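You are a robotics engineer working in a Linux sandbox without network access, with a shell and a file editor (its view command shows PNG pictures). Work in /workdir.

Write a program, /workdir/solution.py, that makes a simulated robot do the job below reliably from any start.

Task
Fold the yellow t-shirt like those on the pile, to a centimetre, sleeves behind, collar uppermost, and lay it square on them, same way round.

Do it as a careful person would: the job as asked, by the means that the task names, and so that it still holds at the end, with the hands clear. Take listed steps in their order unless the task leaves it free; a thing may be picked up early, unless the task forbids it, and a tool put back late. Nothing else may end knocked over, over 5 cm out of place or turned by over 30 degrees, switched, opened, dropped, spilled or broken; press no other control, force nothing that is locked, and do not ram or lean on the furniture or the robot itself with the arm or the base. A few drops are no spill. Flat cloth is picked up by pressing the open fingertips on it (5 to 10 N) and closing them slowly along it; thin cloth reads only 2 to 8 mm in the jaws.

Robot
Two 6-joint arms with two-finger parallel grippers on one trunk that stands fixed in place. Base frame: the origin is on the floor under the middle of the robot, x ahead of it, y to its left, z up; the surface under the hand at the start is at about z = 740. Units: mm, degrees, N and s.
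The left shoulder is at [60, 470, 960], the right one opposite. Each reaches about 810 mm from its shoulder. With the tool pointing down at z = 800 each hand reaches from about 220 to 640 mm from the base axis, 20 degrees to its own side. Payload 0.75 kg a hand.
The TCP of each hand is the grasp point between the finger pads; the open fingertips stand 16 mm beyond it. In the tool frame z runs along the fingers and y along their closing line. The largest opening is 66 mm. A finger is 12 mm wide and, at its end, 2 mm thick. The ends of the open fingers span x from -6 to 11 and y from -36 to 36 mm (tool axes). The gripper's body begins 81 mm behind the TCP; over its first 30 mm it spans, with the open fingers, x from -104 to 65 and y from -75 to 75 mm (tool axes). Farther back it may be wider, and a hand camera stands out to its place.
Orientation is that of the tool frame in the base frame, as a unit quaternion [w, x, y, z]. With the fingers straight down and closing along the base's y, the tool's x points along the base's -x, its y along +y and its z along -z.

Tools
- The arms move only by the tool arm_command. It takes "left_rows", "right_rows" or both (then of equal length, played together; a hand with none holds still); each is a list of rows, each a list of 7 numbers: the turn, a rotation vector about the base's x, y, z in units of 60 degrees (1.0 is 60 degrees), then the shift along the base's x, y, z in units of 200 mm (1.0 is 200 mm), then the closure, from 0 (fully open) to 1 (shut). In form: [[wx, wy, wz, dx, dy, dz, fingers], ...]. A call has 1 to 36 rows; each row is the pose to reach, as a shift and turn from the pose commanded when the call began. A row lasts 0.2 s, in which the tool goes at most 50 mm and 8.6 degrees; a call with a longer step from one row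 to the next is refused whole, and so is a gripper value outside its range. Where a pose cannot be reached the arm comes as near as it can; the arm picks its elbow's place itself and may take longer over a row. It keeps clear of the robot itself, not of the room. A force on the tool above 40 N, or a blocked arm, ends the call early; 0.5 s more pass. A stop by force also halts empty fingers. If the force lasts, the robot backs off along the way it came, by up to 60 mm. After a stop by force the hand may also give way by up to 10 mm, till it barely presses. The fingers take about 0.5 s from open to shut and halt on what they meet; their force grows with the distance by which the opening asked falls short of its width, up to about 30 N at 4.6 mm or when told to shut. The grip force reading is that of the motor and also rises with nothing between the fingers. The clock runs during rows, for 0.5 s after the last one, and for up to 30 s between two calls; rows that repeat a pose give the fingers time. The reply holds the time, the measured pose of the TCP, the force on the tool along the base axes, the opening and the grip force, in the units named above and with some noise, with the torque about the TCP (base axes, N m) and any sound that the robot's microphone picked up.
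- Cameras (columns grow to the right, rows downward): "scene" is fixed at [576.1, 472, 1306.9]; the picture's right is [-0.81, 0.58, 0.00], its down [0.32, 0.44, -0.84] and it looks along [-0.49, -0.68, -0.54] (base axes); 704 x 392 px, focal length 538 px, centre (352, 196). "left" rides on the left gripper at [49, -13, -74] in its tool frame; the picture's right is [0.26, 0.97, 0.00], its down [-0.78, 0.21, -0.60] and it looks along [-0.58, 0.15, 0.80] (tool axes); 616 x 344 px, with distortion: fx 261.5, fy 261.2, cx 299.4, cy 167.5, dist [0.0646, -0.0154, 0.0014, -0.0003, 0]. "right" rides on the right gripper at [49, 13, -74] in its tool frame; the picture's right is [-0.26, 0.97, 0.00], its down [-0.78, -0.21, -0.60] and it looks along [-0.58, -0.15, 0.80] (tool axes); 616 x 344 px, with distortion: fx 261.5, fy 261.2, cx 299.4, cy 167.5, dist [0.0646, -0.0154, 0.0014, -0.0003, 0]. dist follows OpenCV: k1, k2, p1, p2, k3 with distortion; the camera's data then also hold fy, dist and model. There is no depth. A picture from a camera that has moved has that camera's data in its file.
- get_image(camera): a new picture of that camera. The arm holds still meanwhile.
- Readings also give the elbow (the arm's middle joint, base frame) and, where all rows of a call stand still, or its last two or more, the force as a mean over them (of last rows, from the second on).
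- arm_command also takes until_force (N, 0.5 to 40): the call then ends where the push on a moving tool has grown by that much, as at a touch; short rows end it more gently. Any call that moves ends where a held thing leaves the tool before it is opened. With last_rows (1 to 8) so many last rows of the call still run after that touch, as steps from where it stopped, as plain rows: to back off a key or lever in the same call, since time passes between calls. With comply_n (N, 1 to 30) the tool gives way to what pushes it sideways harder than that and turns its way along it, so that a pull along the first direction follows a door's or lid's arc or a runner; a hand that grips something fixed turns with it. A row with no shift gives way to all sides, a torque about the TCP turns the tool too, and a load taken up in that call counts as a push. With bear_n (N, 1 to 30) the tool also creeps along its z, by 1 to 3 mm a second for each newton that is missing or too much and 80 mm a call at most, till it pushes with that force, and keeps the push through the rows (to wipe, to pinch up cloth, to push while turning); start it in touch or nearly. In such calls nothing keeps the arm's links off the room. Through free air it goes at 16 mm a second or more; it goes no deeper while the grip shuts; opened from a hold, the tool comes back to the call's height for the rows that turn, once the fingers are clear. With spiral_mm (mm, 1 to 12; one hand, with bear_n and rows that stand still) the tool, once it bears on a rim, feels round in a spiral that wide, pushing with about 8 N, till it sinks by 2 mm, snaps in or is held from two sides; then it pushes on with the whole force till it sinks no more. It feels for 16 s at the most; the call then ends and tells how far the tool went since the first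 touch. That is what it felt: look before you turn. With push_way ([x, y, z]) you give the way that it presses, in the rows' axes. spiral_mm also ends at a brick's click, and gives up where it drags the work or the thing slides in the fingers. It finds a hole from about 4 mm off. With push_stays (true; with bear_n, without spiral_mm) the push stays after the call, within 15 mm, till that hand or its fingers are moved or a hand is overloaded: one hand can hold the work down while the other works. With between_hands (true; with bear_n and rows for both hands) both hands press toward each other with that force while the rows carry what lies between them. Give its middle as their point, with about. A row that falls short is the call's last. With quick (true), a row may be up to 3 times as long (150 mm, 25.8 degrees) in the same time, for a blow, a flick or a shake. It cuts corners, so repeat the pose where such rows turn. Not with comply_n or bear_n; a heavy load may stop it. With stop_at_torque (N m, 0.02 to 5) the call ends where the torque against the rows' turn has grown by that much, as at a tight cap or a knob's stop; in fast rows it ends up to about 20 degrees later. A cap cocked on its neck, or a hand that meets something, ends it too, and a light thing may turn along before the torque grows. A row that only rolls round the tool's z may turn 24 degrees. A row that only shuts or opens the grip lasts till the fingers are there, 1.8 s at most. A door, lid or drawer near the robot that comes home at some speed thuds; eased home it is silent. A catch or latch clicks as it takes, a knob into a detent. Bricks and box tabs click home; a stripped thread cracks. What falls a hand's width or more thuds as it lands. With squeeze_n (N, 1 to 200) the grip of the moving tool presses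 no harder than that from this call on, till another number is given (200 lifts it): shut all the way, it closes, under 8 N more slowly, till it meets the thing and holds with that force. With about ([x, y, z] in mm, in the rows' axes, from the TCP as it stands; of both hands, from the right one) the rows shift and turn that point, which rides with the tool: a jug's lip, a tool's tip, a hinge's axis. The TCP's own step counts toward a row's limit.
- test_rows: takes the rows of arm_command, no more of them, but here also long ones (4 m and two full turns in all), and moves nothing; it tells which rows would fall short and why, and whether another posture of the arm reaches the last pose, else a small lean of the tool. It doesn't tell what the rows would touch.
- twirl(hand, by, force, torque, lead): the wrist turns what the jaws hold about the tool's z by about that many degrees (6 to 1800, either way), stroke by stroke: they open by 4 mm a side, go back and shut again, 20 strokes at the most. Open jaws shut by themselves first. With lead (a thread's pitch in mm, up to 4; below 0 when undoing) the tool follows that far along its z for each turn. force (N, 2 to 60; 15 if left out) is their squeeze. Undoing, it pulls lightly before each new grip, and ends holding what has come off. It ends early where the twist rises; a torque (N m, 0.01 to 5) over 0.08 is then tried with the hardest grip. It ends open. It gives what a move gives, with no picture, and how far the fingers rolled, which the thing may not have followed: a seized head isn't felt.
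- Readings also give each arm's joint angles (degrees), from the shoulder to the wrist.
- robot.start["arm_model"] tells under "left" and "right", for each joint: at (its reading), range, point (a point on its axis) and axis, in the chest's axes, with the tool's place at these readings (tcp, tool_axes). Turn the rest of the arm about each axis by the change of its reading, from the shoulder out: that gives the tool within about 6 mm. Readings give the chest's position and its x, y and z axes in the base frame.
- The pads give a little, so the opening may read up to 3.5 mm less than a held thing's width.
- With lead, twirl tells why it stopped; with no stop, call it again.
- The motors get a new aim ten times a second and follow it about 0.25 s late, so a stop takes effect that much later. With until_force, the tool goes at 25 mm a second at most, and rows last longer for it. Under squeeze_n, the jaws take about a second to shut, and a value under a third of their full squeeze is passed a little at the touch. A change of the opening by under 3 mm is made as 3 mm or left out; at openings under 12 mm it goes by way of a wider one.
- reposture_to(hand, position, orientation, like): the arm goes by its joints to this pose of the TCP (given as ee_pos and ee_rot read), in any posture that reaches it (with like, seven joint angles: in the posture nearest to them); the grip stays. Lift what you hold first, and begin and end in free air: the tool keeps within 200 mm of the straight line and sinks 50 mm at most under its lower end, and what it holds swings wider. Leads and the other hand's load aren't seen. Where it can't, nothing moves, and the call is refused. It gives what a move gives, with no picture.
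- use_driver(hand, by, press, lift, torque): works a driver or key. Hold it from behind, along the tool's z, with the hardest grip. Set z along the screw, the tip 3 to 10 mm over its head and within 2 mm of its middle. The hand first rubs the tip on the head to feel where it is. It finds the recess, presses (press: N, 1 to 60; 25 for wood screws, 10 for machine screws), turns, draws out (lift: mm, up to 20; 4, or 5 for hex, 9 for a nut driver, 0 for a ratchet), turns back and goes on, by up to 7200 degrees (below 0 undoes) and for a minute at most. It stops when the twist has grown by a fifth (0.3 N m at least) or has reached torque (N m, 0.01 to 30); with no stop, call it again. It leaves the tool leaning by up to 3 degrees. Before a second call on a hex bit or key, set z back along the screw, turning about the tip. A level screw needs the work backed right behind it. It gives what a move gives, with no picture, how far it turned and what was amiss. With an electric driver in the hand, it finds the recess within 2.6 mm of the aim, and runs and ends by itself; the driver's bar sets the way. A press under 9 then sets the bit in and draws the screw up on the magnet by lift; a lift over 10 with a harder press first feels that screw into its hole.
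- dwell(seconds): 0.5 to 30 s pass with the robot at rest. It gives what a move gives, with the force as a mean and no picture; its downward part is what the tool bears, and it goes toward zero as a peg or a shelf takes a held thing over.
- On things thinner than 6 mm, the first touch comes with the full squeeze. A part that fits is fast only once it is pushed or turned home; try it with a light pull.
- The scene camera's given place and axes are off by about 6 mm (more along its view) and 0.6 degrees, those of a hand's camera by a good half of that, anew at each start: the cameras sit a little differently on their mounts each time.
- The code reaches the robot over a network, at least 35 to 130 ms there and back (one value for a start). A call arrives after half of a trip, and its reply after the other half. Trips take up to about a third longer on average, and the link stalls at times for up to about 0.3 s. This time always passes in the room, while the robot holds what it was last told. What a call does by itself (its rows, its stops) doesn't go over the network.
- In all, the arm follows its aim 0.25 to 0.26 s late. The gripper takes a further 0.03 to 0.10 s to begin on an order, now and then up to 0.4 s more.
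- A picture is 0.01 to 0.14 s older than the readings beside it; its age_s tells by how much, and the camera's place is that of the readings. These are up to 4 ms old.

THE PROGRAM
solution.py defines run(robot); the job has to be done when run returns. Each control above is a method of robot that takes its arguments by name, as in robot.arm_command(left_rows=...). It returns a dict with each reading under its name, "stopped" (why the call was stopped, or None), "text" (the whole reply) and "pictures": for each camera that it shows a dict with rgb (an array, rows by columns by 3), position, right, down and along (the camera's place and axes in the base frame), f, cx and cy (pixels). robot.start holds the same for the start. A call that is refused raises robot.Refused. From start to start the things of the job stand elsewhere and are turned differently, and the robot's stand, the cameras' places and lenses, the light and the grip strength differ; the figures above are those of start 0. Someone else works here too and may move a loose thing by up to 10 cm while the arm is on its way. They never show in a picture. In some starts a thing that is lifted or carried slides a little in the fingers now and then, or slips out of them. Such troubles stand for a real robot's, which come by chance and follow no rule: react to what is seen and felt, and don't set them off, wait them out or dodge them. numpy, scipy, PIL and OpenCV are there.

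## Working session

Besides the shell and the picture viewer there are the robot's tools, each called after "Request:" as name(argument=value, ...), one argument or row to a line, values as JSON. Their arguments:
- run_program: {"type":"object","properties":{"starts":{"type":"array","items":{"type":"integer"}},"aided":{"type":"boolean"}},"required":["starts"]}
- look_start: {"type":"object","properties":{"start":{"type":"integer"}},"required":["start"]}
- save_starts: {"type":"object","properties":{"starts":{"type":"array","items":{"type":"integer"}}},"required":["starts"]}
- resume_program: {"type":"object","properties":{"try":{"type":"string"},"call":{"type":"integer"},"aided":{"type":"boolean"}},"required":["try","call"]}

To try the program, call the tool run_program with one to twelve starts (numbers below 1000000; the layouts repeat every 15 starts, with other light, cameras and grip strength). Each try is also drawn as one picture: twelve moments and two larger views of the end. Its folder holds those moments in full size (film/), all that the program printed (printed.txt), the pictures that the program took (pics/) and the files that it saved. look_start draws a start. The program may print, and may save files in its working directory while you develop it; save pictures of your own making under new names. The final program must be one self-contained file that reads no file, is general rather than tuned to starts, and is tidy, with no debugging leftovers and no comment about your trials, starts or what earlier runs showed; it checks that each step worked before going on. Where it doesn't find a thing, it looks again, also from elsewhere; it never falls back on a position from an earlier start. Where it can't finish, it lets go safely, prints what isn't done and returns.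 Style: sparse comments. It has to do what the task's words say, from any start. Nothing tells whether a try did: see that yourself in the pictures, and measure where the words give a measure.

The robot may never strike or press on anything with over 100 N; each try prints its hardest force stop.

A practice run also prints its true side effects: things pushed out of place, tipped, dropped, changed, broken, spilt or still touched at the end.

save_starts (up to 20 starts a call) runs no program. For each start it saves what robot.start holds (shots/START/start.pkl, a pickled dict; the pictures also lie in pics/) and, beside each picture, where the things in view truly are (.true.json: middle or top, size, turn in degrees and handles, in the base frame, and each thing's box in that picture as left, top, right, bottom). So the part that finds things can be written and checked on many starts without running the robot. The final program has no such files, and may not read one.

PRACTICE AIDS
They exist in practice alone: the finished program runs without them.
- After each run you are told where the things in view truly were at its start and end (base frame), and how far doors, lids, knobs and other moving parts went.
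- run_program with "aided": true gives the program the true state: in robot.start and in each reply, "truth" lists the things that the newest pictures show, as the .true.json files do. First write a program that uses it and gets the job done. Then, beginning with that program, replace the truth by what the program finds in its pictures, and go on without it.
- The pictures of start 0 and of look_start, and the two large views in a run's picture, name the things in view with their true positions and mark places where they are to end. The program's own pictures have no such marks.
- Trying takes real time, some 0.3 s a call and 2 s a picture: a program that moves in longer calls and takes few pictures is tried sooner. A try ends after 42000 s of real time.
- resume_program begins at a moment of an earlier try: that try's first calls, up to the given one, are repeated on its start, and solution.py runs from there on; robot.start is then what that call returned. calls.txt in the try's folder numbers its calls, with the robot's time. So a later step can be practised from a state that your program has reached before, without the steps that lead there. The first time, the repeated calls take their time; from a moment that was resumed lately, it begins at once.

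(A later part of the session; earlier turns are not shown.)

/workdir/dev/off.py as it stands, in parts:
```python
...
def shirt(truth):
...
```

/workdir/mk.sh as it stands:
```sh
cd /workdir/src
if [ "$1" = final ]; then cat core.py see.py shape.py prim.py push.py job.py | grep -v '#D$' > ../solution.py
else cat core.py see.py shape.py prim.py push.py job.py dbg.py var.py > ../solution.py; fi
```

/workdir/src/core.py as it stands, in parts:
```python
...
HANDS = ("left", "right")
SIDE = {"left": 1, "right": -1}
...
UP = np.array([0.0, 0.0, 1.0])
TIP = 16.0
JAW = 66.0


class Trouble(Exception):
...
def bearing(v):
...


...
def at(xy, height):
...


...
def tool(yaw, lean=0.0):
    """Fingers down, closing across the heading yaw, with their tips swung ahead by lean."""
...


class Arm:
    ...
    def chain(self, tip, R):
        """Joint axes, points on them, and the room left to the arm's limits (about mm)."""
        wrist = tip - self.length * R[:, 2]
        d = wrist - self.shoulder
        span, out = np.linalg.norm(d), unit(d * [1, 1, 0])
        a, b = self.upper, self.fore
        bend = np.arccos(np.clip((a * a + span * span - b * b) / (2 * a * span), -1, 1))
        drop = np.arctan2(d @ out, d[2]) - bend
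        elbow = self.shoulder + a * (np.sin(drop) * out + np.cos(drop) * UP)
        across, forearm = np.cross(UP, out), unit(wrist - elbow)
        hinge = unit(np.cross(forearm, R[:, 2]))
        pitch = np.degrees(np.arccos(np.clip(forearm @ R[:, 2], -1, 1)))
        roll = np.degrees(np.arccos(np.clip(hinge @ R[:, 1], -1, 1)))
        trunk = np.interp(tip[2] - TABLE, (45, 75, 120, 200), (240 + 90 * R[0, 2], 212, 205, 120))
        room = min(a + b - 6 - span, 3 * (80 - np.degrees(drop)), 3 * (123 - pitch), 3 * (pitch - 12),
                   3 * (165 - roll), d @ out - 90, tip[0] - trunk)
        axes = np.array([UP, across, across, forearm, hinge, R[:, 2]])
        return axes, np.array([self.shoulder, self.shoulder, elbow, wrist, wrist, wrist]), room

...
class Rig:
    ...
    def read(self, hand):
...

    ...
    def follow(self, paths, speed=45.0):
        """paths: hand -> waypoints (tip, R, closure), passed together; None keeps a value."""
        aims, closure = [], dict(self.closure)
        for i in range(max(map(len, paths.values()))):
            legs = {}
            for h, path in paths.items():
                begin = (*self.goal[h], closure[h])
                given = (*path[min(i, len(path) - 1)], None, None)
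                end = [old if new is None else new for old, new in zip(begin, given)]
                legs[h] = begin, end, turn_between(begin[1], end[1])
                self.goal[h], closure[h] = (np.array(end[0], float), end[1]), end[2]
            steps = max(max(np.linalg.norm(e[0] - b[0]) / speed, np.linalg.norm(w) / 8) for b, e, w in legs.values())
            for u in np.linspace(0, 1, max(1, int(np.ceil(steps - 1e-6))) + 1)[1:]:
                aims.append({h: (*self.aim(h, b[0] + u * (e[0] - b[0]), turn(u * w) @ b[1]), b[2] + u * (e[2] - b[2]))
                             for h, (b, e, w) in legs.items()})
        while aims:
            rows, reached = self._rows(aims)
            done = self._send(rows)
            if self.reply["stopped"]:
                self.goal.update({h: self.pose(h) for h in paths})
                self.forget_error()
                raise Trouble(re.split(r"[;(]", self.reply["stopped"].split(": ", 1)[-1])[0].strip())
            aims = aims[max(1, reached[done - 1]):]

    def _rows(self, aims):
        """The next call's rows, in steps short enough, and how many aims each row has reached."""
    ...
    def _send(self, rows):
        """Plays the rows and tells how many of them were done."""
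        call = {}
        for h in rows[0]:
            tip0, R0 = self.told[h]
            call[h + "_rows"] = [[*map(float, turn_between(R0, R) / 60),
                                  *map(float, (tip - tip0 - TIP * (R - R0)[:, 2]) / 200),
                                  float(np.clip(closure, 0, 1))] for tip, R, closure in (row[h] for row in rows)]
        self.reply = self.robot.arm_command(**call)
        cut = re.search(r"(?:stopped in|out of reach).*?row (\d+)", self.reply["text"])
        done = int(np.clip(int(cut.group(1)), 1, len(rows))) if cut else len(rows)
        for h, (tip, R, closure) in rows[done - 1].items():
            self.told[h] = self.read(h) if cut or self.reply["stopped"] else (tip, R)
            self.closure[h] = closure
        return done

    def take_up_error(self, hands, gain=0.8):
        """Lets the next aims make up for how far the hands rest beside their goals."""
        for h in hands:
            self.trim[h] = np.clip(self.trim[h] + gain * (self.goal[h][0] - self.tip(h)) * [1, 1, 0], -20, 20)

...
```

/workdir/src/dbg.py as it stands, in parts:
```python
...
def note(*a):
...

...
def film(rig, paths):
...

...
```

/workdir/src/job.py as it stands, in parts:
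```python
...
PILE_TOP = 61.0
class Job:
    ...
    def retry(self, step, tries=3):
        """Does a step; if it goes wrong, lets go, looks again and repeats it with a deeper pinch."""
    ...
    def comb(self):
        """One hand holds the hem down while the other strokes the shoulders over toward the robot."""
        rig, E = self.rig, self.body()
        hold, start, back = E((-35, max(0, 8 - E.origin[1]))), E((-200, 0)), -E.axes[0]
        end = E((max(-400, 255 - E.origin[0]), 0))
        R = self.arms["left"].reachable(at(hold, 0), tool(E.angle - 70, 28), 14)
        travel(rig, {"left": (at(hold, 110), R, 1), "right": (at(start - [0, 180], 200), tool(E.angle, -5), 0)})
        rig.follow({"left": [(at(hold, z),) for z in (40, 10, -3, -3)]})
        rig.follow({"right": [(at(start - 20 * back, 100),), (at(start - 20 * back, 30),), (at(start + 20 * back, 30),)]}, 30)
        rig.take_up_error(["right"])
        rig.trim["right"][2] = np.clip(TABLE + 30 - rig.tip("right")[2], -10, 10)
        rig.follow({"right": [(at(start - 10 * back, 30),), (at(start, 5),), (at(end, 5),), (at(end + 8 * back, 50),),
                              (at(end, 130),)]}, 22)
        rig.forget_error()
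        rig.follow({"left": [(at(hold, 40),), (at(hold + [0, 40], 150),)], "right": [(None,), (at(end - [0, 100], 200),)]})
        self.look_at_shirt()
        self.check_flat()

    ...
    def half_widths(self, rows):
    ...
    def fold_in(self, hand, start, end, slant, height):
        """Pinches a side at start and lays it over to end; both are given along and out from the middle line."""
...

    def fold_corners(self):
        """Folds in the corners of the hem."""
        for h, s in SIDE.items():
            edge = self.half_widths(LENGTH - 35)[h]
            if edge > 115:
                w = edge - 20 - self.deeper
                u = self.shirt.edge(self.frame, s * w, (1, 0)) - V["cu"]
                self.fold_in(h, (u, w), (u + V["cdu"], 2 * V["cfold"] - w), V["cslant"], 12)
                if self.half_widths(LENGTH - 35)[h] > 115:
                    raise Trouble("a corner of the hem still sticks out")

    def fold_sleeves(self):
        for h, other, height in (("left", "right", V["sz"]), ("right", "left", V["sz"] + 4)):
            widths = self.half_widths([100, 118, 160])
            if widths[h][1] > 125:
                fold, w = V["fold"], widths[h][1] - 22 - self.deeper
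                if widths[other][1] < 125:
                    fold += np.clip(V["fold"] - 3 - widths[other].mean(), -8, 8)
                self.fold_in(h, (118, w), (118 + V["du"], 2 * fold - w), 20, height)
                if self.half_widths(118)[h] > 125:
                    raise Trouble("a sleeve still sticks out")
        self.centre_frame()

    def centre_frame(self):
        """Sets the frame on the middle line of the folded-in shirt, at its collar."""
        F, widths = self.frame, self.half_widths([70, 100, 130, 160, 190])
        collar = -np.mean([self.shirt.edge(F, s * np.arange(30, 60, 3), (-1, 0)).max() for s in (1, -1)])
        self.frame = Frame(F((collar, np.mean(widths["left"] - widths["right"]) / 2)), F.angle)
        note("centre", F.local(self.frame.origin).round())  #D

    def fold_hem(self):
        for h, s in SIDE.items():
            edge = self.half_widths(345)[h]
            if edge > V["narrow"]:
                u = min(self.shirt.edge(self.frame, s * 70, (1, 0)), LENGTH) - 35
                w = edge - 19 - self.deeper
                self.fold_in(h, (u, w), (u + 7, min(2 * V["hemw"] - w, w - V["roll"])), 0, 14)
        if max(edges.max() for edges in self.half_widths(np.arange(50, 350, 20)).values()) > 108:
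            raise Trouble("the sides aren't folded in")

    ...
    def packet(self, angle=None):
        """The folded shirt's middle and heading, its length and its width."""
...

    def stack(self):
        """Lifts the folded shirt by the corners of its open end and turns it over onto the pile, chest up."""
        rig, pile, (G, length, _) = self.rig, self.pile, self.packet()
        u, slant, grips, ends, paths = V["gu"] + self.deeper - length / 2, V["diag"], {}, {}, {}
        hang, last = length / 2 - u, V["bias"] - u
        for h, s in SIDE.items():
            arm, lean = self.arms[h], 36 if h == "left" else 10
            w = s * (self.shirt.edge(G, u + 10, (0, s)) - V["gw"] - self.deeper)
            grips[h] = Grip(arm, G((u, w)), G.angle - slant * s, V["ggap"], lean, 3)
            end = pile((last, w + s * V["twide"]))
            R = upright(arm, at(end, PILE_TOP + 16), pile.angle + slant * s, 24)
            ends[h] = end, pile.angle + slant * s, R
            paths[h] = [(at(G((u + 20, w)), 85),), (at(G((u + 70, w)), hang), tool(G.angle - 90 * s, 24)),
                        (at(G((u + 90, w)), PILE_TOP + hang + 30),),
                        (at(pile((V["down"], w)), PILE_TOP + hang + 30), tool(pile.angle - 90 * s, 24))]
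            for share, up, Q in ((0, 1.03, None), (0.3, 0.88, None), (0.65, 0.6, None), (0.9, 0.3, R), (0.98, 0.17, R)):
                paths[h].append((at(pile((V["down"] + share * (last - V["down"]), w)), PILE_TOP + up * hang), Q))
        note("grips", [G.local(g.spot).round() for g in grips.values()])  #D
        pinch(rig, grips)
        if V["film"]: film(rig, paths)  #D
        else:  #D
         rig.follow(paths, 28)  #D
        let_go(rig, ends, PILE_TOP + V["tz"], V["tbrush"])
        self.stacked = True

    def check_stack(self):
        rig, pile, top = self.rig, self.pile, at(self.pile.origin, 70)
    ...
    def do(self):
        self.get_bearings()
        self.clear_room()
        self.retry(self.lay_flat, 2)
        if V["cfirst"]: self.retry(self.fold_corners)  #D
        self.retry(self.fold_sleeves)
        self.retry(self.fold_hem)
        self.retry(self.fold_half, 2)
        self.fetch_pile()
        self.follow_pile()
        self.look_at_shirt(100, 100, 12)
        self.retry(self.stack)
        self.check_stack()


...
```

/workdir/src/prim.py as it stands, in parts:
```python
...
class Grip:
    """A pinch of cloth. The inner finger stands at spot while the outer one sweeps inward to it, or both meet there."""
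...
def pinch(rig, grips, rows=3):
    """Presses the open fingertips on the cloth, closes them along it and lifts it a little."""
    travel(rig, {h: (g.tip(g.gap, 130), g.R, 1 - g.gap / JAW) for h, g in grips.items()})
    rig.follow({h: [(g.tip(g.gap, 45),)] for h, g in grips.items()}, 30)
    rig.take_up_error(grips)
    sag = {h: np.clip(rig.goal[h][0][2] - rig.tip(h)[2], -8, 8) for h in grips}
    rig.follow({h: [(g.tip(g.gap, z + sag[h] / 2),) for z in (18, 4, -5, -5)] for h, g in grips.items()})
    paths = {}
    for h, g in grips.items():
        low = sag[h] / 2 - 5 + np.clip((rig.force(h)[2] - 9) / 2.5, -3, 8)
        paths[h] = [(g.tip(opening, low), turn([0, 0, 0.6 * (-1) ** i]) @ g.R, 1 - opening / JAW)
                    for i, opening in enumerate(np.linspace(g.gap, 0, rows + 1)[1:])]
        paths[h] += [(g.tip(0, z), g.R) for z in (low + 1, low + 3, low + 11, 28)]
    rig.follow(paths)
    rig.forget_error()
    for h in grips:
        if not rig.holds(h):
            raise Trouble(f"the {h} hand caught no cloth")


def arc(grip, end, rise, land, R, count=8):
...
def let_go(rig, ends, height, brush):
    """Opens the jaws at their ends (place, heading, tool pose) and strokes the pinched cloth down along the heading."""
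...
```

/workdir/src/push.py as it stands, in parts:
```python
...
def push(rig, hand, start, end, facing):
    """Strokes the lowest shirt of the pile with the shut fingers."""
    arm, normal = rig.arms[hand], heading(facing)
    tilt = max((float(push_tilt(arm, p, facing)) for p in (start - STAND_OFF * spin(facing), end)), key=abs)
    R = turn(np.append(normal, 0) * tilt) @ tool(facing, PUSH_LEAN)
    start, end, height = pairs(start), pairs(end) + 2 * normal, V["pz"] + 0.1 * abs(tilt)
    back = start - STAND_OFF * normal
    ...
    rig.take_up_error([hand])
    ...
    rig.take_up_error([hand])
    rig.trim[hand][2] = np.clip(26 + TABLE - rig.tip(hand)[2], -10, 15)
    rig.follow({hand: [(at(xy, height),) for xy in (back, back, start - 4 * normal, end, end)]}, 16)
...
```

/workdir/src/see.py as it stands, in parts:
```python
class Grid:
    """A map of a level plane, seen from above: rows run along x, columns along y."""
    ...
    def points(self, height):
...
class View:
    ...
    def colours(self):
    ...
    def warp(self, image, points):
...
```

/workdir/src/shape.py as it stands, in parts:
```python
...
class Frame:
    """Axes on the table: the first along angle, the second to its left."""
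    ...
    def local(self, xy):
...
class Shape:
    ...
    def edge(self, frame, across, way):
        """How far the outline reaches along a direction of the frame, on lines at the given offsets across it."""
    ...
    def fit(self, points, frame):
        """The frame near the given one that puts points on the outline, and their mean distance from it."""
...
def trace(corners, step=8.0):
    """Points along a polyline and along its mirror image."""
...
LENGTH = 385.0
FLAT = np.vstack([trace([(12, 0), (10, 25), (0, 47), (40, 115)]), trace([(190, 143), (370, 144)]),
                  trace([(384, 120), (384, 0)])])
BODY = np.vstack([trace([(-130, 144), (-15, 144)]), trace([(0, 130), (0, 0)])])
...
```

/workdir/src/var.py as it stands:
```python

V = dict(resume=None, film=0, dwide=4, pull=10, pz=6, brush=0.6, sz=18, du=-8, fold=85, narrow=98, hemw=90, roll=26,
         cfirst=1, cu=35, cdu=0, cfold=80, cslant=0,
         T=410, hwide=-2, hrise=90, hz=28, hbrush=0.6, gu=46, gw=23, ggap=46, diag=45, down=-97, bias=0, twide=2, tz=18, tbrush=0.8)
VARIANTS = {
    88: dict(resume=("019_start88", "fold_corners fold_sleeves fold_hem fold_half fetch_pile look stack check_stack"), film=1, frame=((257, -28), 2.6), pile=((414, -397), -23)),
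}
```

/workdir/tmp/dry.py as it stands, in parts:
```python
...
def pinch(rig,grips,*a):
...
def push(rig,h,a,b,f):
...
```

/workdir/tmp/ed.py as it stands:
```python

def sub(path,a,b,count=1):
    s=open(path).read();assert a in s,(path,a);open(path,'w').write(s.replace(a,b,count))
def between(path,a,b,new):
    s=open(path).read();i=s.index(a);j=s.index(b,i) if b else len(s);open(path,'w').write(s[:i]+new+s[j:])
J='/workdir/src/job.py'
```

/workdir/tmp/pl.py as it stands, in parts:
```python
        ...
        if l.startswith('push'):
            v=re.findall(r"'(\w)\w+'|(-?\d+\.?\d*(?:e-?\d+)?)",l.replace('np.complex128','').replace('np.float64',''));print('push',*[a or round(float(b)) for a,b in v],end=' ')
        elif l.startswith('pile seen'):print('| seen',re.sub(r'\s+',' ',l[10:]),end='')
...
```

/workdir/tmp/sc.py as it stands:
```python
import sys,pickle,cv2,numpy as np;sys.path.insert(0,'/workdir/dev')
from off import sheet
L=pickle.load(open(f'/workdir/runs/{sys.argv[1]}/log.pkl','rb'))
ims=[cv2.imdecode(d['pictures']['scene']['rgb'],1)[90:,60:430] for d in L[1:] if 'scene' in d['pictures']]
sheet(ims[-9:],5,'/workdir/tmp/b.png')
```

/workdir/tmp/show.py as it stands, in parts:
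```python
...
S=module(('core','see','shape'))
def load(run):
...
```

```bash
cd /workdir; python - <<'EOF'
exec(open('/workdir/tmp/ed.py').read())
C='src/core.py'
sub(C,'''            self.told[h] = self.read(h) if cut or self.reply["stopped"] else (tip, R)
            self.closure[h] = closure
''','''            if self.reply["stopped"]:
                tip, R = self.read(h)
            elif f"{h} hand out of reach" in self.reply["text"]:
                tip, R = self.read(h)
                tip = tip + SAG * UP
            self.told[h], self.closure[h] = (tip, R), closure
''')
sub(C,'JAW = 66.0\n','JAW = 66.0\nSAG = 6.0\n')
sub(C,'3 * (pitch - 12)','3 * (pitch - 15)')
sub('src/prim.py','''    sag = {h: np.clip(rig.goal[h][0][2] - rig.tip(h)[2], -8, 8) for h in grips}
    rig.follow({h: [(g.tip(g.gap, z + sag[h] / 2),) for z in (18, 4, -5, -5)] for h, g in grips.items()})
''','''    for h in grips:
        sag = rig.goal[h][0][2] - rig.tip(h)[2]
        rig.trim[h][2] = np.clip(sag - np.clip(sag / 2, -4, 4), -25, 25)
    rig.follow({h: [(g.tip(g.gap, z),) for z in (18, 4, -5, -5)] for h, g in grips.items()})
''')
sub('src/prim.py','low = sag[h] / 2 - 5 + np.clip','low = -5 + np.clip')
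sub(C,'''self.trim[h] = np.clip(self.trim[h] + gain * (self.goal[h][0] - self.tip(h)) * [1, 1, 0], -20, 20)''','''self.trim[h][:2] = np.clip(self.trim[h] + gain * (self.goal[h][0] - self.tip(h)), -25, 25)[:2]''')
sub('src/push.py','[2], -10, 15)','[2], -30, 30)')
sub(J,'rig.tip("right")[2], -10, 10)','rig.tip("right")[2], -30, 30)')
sub('src/shape.py','''FLAT = np.vstack([trace([(12, 0), (10, 25), (0, 47), (40, 115)]), trace([(190, 143), (370, 144)]),
                  trace([(384, 120), (384, 0)])])''','''COLLAR = trace([(12, 0), (10, 25), (0, 47), (13, 69)], 4)
FLAT = np.vstack([trace([(12, 0), (10, 25), (0, 47), (40, 115)]), trace([(190, 143), (370, 144)]),
                  trace([(384, 120), (384, 0)])])''')
between(J,'    def fold_corners','    def fold_hem','''    def fold_corners(self):
        """Folds in the corners of the hem."""
        for h, other in (HANDS, HANDS[::-1]):
            s, widths = SIDE[h], self.half_widths(LENGTH - 35)
            if widths[h] > 115:
                fold, w = V["cfold"], widths[h] - 20 - self.deeper
                if widths[other] < 115:
                    fold += np.clip(V["chalf"] - widths[other], -8, 8)
                u = self.shirt.edge(self.frame, s * w, (1, 0)) - V["cu"]
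                self.fold_in(h, (u, w), (u + V["cdu"], 2 * fold - w), V["cslant"], 12)
                if self.half_widths(LENGTH - 35)[h] > 115:
                    raise Trouble("a corner of the hem still sticks out")

    def fold_sleeves(self):
        rows = np.arange(70, 200, 4)
        for h, other in (HANDS, HANDS[::-1]):
            self.centre_frame()
            widths = self.half_widths(rows)
            if widths[h].max() > 125:
                fold, height = V["fold"], V["sz"]
                if widths[other].max() < 125:
                    fold, height = fold + np.clip(V["half"] - widths[other].mean(), -8, 8), height + 4
                u = rows[widths[h] > widths[h].max() - 6].mean() + V["su"]
                w = self.half_widths(u)[h] - 22 - self.deeper
                note("sleeve", u, w, fold)  #D
                self.fold_in(h, (u, w), (V["send"] + 0.3 * (u - 118), 2 * fold - w), 20, height)
                if self.half_widths(rows)[h].max() > 125:
                    raise Trouble("a sleeve still sticks out")
        self.centre_frame()

    def centre_frame(self):
        """Sets the frame from the middle of the collar to the middle of the folded-in hem."""
        F, widths = self.frame, self.half_widths([320, 340, 360])
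        collar = -np.mean([self.shirt.edge(F, s * np.arange(20, 70, 3), (-1, 0)).max() for s in (1, -1)])
        neck = self.shirt.fit(COLLAR, Frame(F((collar, 0)), F.angle))[0].origin
        self.frame = Frame(neck, bearing(F((340, np.mean(widths["left"] - widths["right"]) / 2)) - neck))
        note("centre", F.local(self.frame.origin).round(), round(self.frame.angle - F.angle, 1))  #D

''')
sub(J,'if V["cfirst"]: self.retry(self.fold_corners)  #D','self.retry(self.fold_corners)')
s=open('src/var.py').read()
s=s.replace('pz=6','pz=8').replace('du=-8,','su=20, send=112, half=83, chalf=85,').replace('cfirst=1, cu=35, cdu=0, cfold=80','cu=32, cdu=-18, cfold=89')
open('src/var.py','w').write(s)
EOF
sh mk.sh; python tmp/dry.py 3 2>&1 | cut -c1-200
```

```text
== 3 (420, -316, -16)
 clear:r(414,-337,-14) fetch:r(413,-282,13) fetch:r(397,-231,19)stacked 188 by 168 mm, 0 mm off the pile's middle
 retur:r(405,-317,-13) t=266
```

Request:
resume_program(
  try="019_start88",
  call=70,
  aided=true,
)

```text
start 88: the program ran to its end; ended at 319 s after 118 calls; force stops 0; side effects: tee pile was pushed out of place; picture: runs/022_start88/film.png
truly, at the start (base frame, mm): small yellow t-shirt middle [367.0, -86.0, 763.0], its own corners (two of the hem, then the upper outer ends) [[276.0, -89.0, 742.0], [335.0, -160.0, 755.0], [406.0, -183.0, 751.0], [352.0, 20.0, 741.0]], the middle of its top edge [467.0, -139.0, 754.0], 24% lying open; folded small t-shirt middle [457.0, -324.0, 791.0], turned -121.0 degrees; folded small t-shirt middle [455.0, -320.0, 770.0], turned -120.0 degrees; folded small t-shirt middle [446.0, -320.0, 750.0], turned -123.0 degrees
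truly, at the end (base frame, mm): small yellow t-shirt middle [316.0, -176.0, 791.0], its own corners (two of the hem, then the upper outer ends) [[391.0, -150.0, 817.0], [446.0, -293.0, 818.0], [264.0, -173.0, 741.0], [319.0, -146.0, 776.0]], the middle of its top edge [279.0, -93.0, 742.0], 33% lying open; folded small t-shirt middle [385.0, -231.0, 791.0], turned -63.0 degrees; folded small t-shirt middle [385.0, -231.0, 770.0], turned -62.0 degrees; folded small t-shirt middle [382.0, -233.0, 750.0], turned -65.0 degrees
stacked 142 by 195 mm, 39 mm off the pile's middle
```

```bash
cd /workdir; grep -v '^\[' runs/022_start88/notes.txt | grep -v "truth\|^   pile" | cut -c1-160; grep -A6 "^grips" runs/022_start88/notes.txt | cut -c1-130; python tmp/sc.py 022_start88; python tmp/show.py 6 1.0 widths,packet0,STACK 022_start88
```

```text
{'resume': ('019_start88', 'fold_corners fold_sleeves fold_hem fold_half fetch_pile look stack check_stack'), 'film': 1, 'frame': ((257, -28), 2.6), 'pile': ((4
pile seen [ 414. -396.] -23 1.0 1.0
widths [111.5 212.  181.  123.  101.5  85.5] [126.5 210.  139.  133.  134.  136.5]
widths [104.  212.  183.5 125.  106.   93. ] [107.5 201.5 181.  127.  102.   78.5]
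centre [12. -2.] 1.4
sleeve 122.0 181.0 85
widths [79.5 85.  83.  89.  92.  82. ] [141.  219.  141.  125.5 100.5  82. ]
centre [2. 0.] -0.0
sleeve 118.0 177.5 83.45454545454545
widths [76.5 84.5 84.5 90.5 91.5 83.5] [85.5 85.  83.5 83.5 84.5 74. ]
centre [ 2. -5.] 1.6
half 348.0 56.0
half 349.0 56.5
packet [384. -26.] L 196 W 187 [100.5  91.5 101. ] [94.  97.  93.5] [95.  94.5 93.5 92.5 92. ] [101.5 100.   89.   88.   88.5]
packet [384. -26.] L 196 W 187 [100.5  91.5 101. ] [94.  97.  93.5] [95.  94.5 93.5 92.5 92. ] [101.5 100.   89.   88.   88.5]
pile seen [ 414. -396.] -23 1.1 1.0
push right (433.4-501.8j) (462.9-432.9j) 81.7 (420.4-347.3j) 6.5
pile seen [ 417. -343.] 6 1.1 1.0
push right (485.4-426.8j) (412.2-325.4j) 106.2 (376-245.9j) 26.5
pile seen [ 381. -241.] 27 1.5 1.0
SHIFTED -4
packet [383. -27.] L 197 W 184 [101.   90.5 102. ] [93.  96.  94.5] [93.  92.5 92.  91.  90.5] [101.5  99.5  86.5  85.5  88. ]
grips [array([-53.,  71.]), array([-53., -79.])]
packet [ 349. -219.] L 142 W 195 [50. 75. 82.] [66. 71. 71.] [ 97.5 110.  128.   86.   66. ] [ 37.5  81.  124.  130.  116. ]
STACK [-20.  33.] 142 195 [ 381. -241.] 26.6
grips [array([-53.,  71.]), array([-53., -79.])]
[89] t=288.6 r=9 rows=17 | l [302  68 881] F[0 0 2] o45.2 | r [ 317 -120  876] F[-2 -3  2] o45.6
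[90] t=289.8 r=2 rows=3 | l [301  66 798] F[ 2 -1  3] o45.2 | r [ 321 -118  793] F[1 1 3] o45.6
[91] t=291.2 r=16 rows=4 | l [299  63 754] F[-4  6 14] o44.8 | r [ 322 -112  750] F[ 0 -1 19] o45.6
[92] t=293.7 r=48 rows=7 | l [312  54 763] F[ 3 -5 -6] o3.0 | r [ 328 -103  756] F[ 0  0 -5] o2.3
[93] t=294.9 r=18 rows=3 | l [332  60 815] F[ 0  0 -5] o3.0 | r [ 347 -102  812] F[ 0  1 -5] o2.3
[95] t=296.8 r=25 rows=6 | l [384  66 874] F[ 0  0 -4] o3.0 | r [400 -97 878] F[ 2  1 -4] o2.3
```

View /workdir/tmp/a.png

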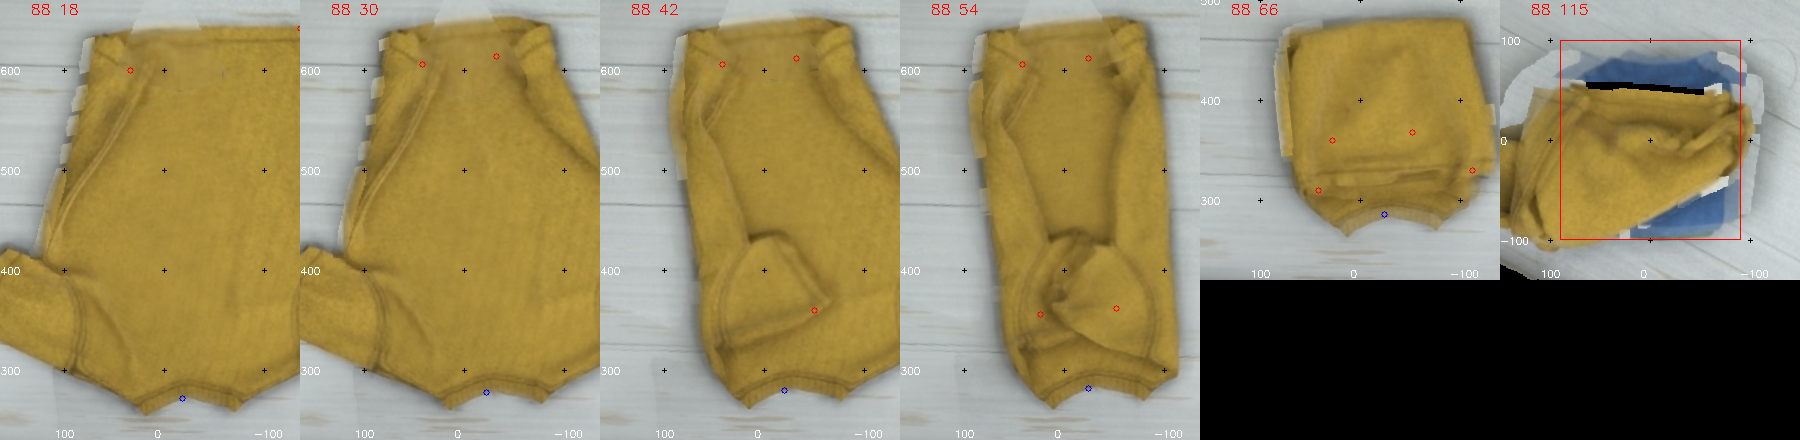

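View /workdir/tmp/b.png

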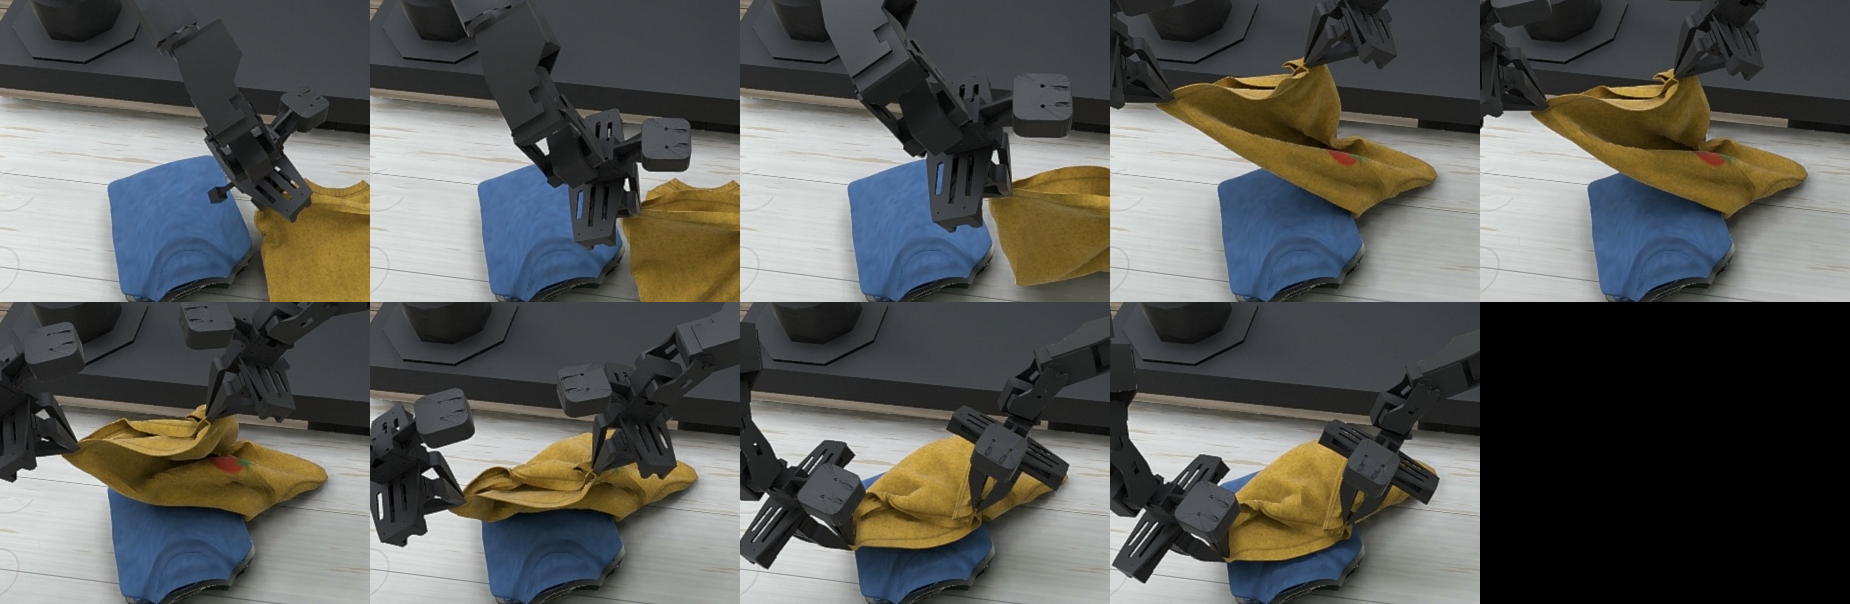

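```bash
cd /workdir; cat > tmp/sz.py <<'EOF'
import sys;sys.path.insert(0,'/workdir/tmp')
from show import *
for run in sys.argv[1:]:
    L,V=load(run)
    for v in V:
        T=sorted([t for t in v.truth or [] if 'folded' in t['name']],key=lambda t:-t['centre'][2])
        if v.camera=='scene' or not T or not 0<v.n<32:continue
        F=S.Frame(T[0]['centre'][:2],T[0]['yaw']+90);g=S.Grid((-130,-130),(130,130),0.5);g.xy=F(g.xy)
        P=g.points(50);b=v.warp(v.colours.blue,P);ok=v.warp(v.colours.clear,P)
        if ok[40:-40,40:-40].min()<0.99:continue
        lev=np.median(b[160:360,160:360]);m=b>lev/2;m2=b>0.15
        ext=lambda m:(np.ptp(np.where(m.sum(1)>6)[0])/2,np.ptp(np.where(m.sum(0)>6)[0])/2,np.median(m[:,200:320].sum(0))/2,np.median(m[160:360].sum(1))/2)
        print(run[9:],v.n,v.camera[0],(F.local(v.eye[:2])).round(),round(v.eye[2]-740),round(lev,2),ext(m),ext(m2))
EOF
python tmp/sz.py 019_start75 019_start77 019_start82 019_start88 | sed 's/np.float64//g' | head -24
```

```text
75 3 r [-70.  54.] 440 0.38 ((189.0), (173.0), (184.5), (167.5)) ((190.5), (174.5), (186.0), (169.0))
75 7 r [ -10. -160.] 432 0.36 ((189.5), (169.5), (183.5), (165.5)) ((190.5), (170.5), (184.0), (166.0))
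82 19 r [-110.   -9.] 465 0.36 ((190.0), (171.5), (185.0), (167.0)) ((191.5), (172.5), (186.0), (168.0))
```

```bash
cd /workdir; python - <<'EOF'
exec(open('/workdir/tmp/ed.py').read())
sub(J,'''    def stack(self):
''','''    def stack(self):
        return self.stack_open() if V["open"] else self.stack_fold()

    def stack_fold(self):
        """Lifts the folded shirt by the corners of its fold and drapes it on the pile, chest up."""
        rig, (G, length, _) = self.rig, self.packet()
        pile, deep, grips, ends, paths = self.pile, V["deep"] + self.deeper, {}, {}, {}
        u = self.shirt.edge(G, [-V["w"], V["w"]], (1, 0)).mean() - deep
        for h, s in SIDE.items():
            w, lean = s * V["w"], 36 if h == "left" else 10
            grips[h] = Grip(self.arms[h], G((u, w)), G.angle + 180, deep + 18, lean, 3)
            last, w = V["bias"] - u, w + s * V["twide"]
            R = tool(pile.angle - 90 * s, lean)
            ends[h] = pile((last, w)), pile.angle + 180, R
            way = ((120, 190), (120, V["z1"]), (85, V["z1"] - 5), (30, V["z2"]), (last + 45, 52), (last + 6, 24))
            paths[h] = [(at(G((u - 10, w)), 90),), (at(G((u - 50, w)), 170),), (at(G((u - 50, w)), 240),),
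                        *((at(pile((ahead, w)), PILE_TOP + up), R) for ahead, up in way)]
        pinch(rig, grips)
        if V["film"]: film(rig, paths)  #D
        else:  #D
         rig.follow(paths, 28)  #D
        let_go(rig, ends, PILE_TOP + V["tz"], V["tbrush"])
        self.stacked = True

    def stack_open(self):
''')
sub(J,'''w = s * (self.shirt.edge(G, u + 10, (0, s)) - V["gw"] - self.deeper)''','''w = s * V["gw"]''')
EOF
cat > src/var.py <<'EOF'

V = dict(resume=None, film=0, dwide=4, pull=10, pz=8, brush=0.6, sz=18, su=20, send=112, half=81, fold=83, narrow=98, hemw=90, roll=26,
         cu=32, cdu=-18, cfold=89, chalf=85, cslant=0,
         T=410, hwide=-4, hrise=90, hz=28, hbrush=0.3,
         open=0, deep=24, w=66, bias=-6, twide=3, z1=125, z2=95, tz=16, tbrush=0.3,
         gu=56, gw=54, ggap=56, diag=45, down=-97)
VARIANTS = {
    88: dict(resume=("019_start88", "look stack check_stack"), film=1, frame=((271, -28), 5.6), pile=((381, -241), 27), open=1, bias=0, tbrush=0.8, tz=18, twide=2),
}
EOF
sh mk.sh; sed -n '1p;69,72p;150,160p' runs/022_start88/calls.txt
```

```text
1 2.2 s arm_command
69 138.4 s get_image
70 138.5 s get_image
71 141.1 s arm_command
72 141.2 s get_image
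150 274.7 s arm_command
151 277.7 s arm_command
152 277.8 s get_image
153 280.6 s arm_command
154 280.6 s get_image
155 280.7 s get_image
156 283.8 s arm_command
157 283.9 s get_image
158 283.9 s get_image
159 288.6 s arm_command
160 289.8 s arm_command
```

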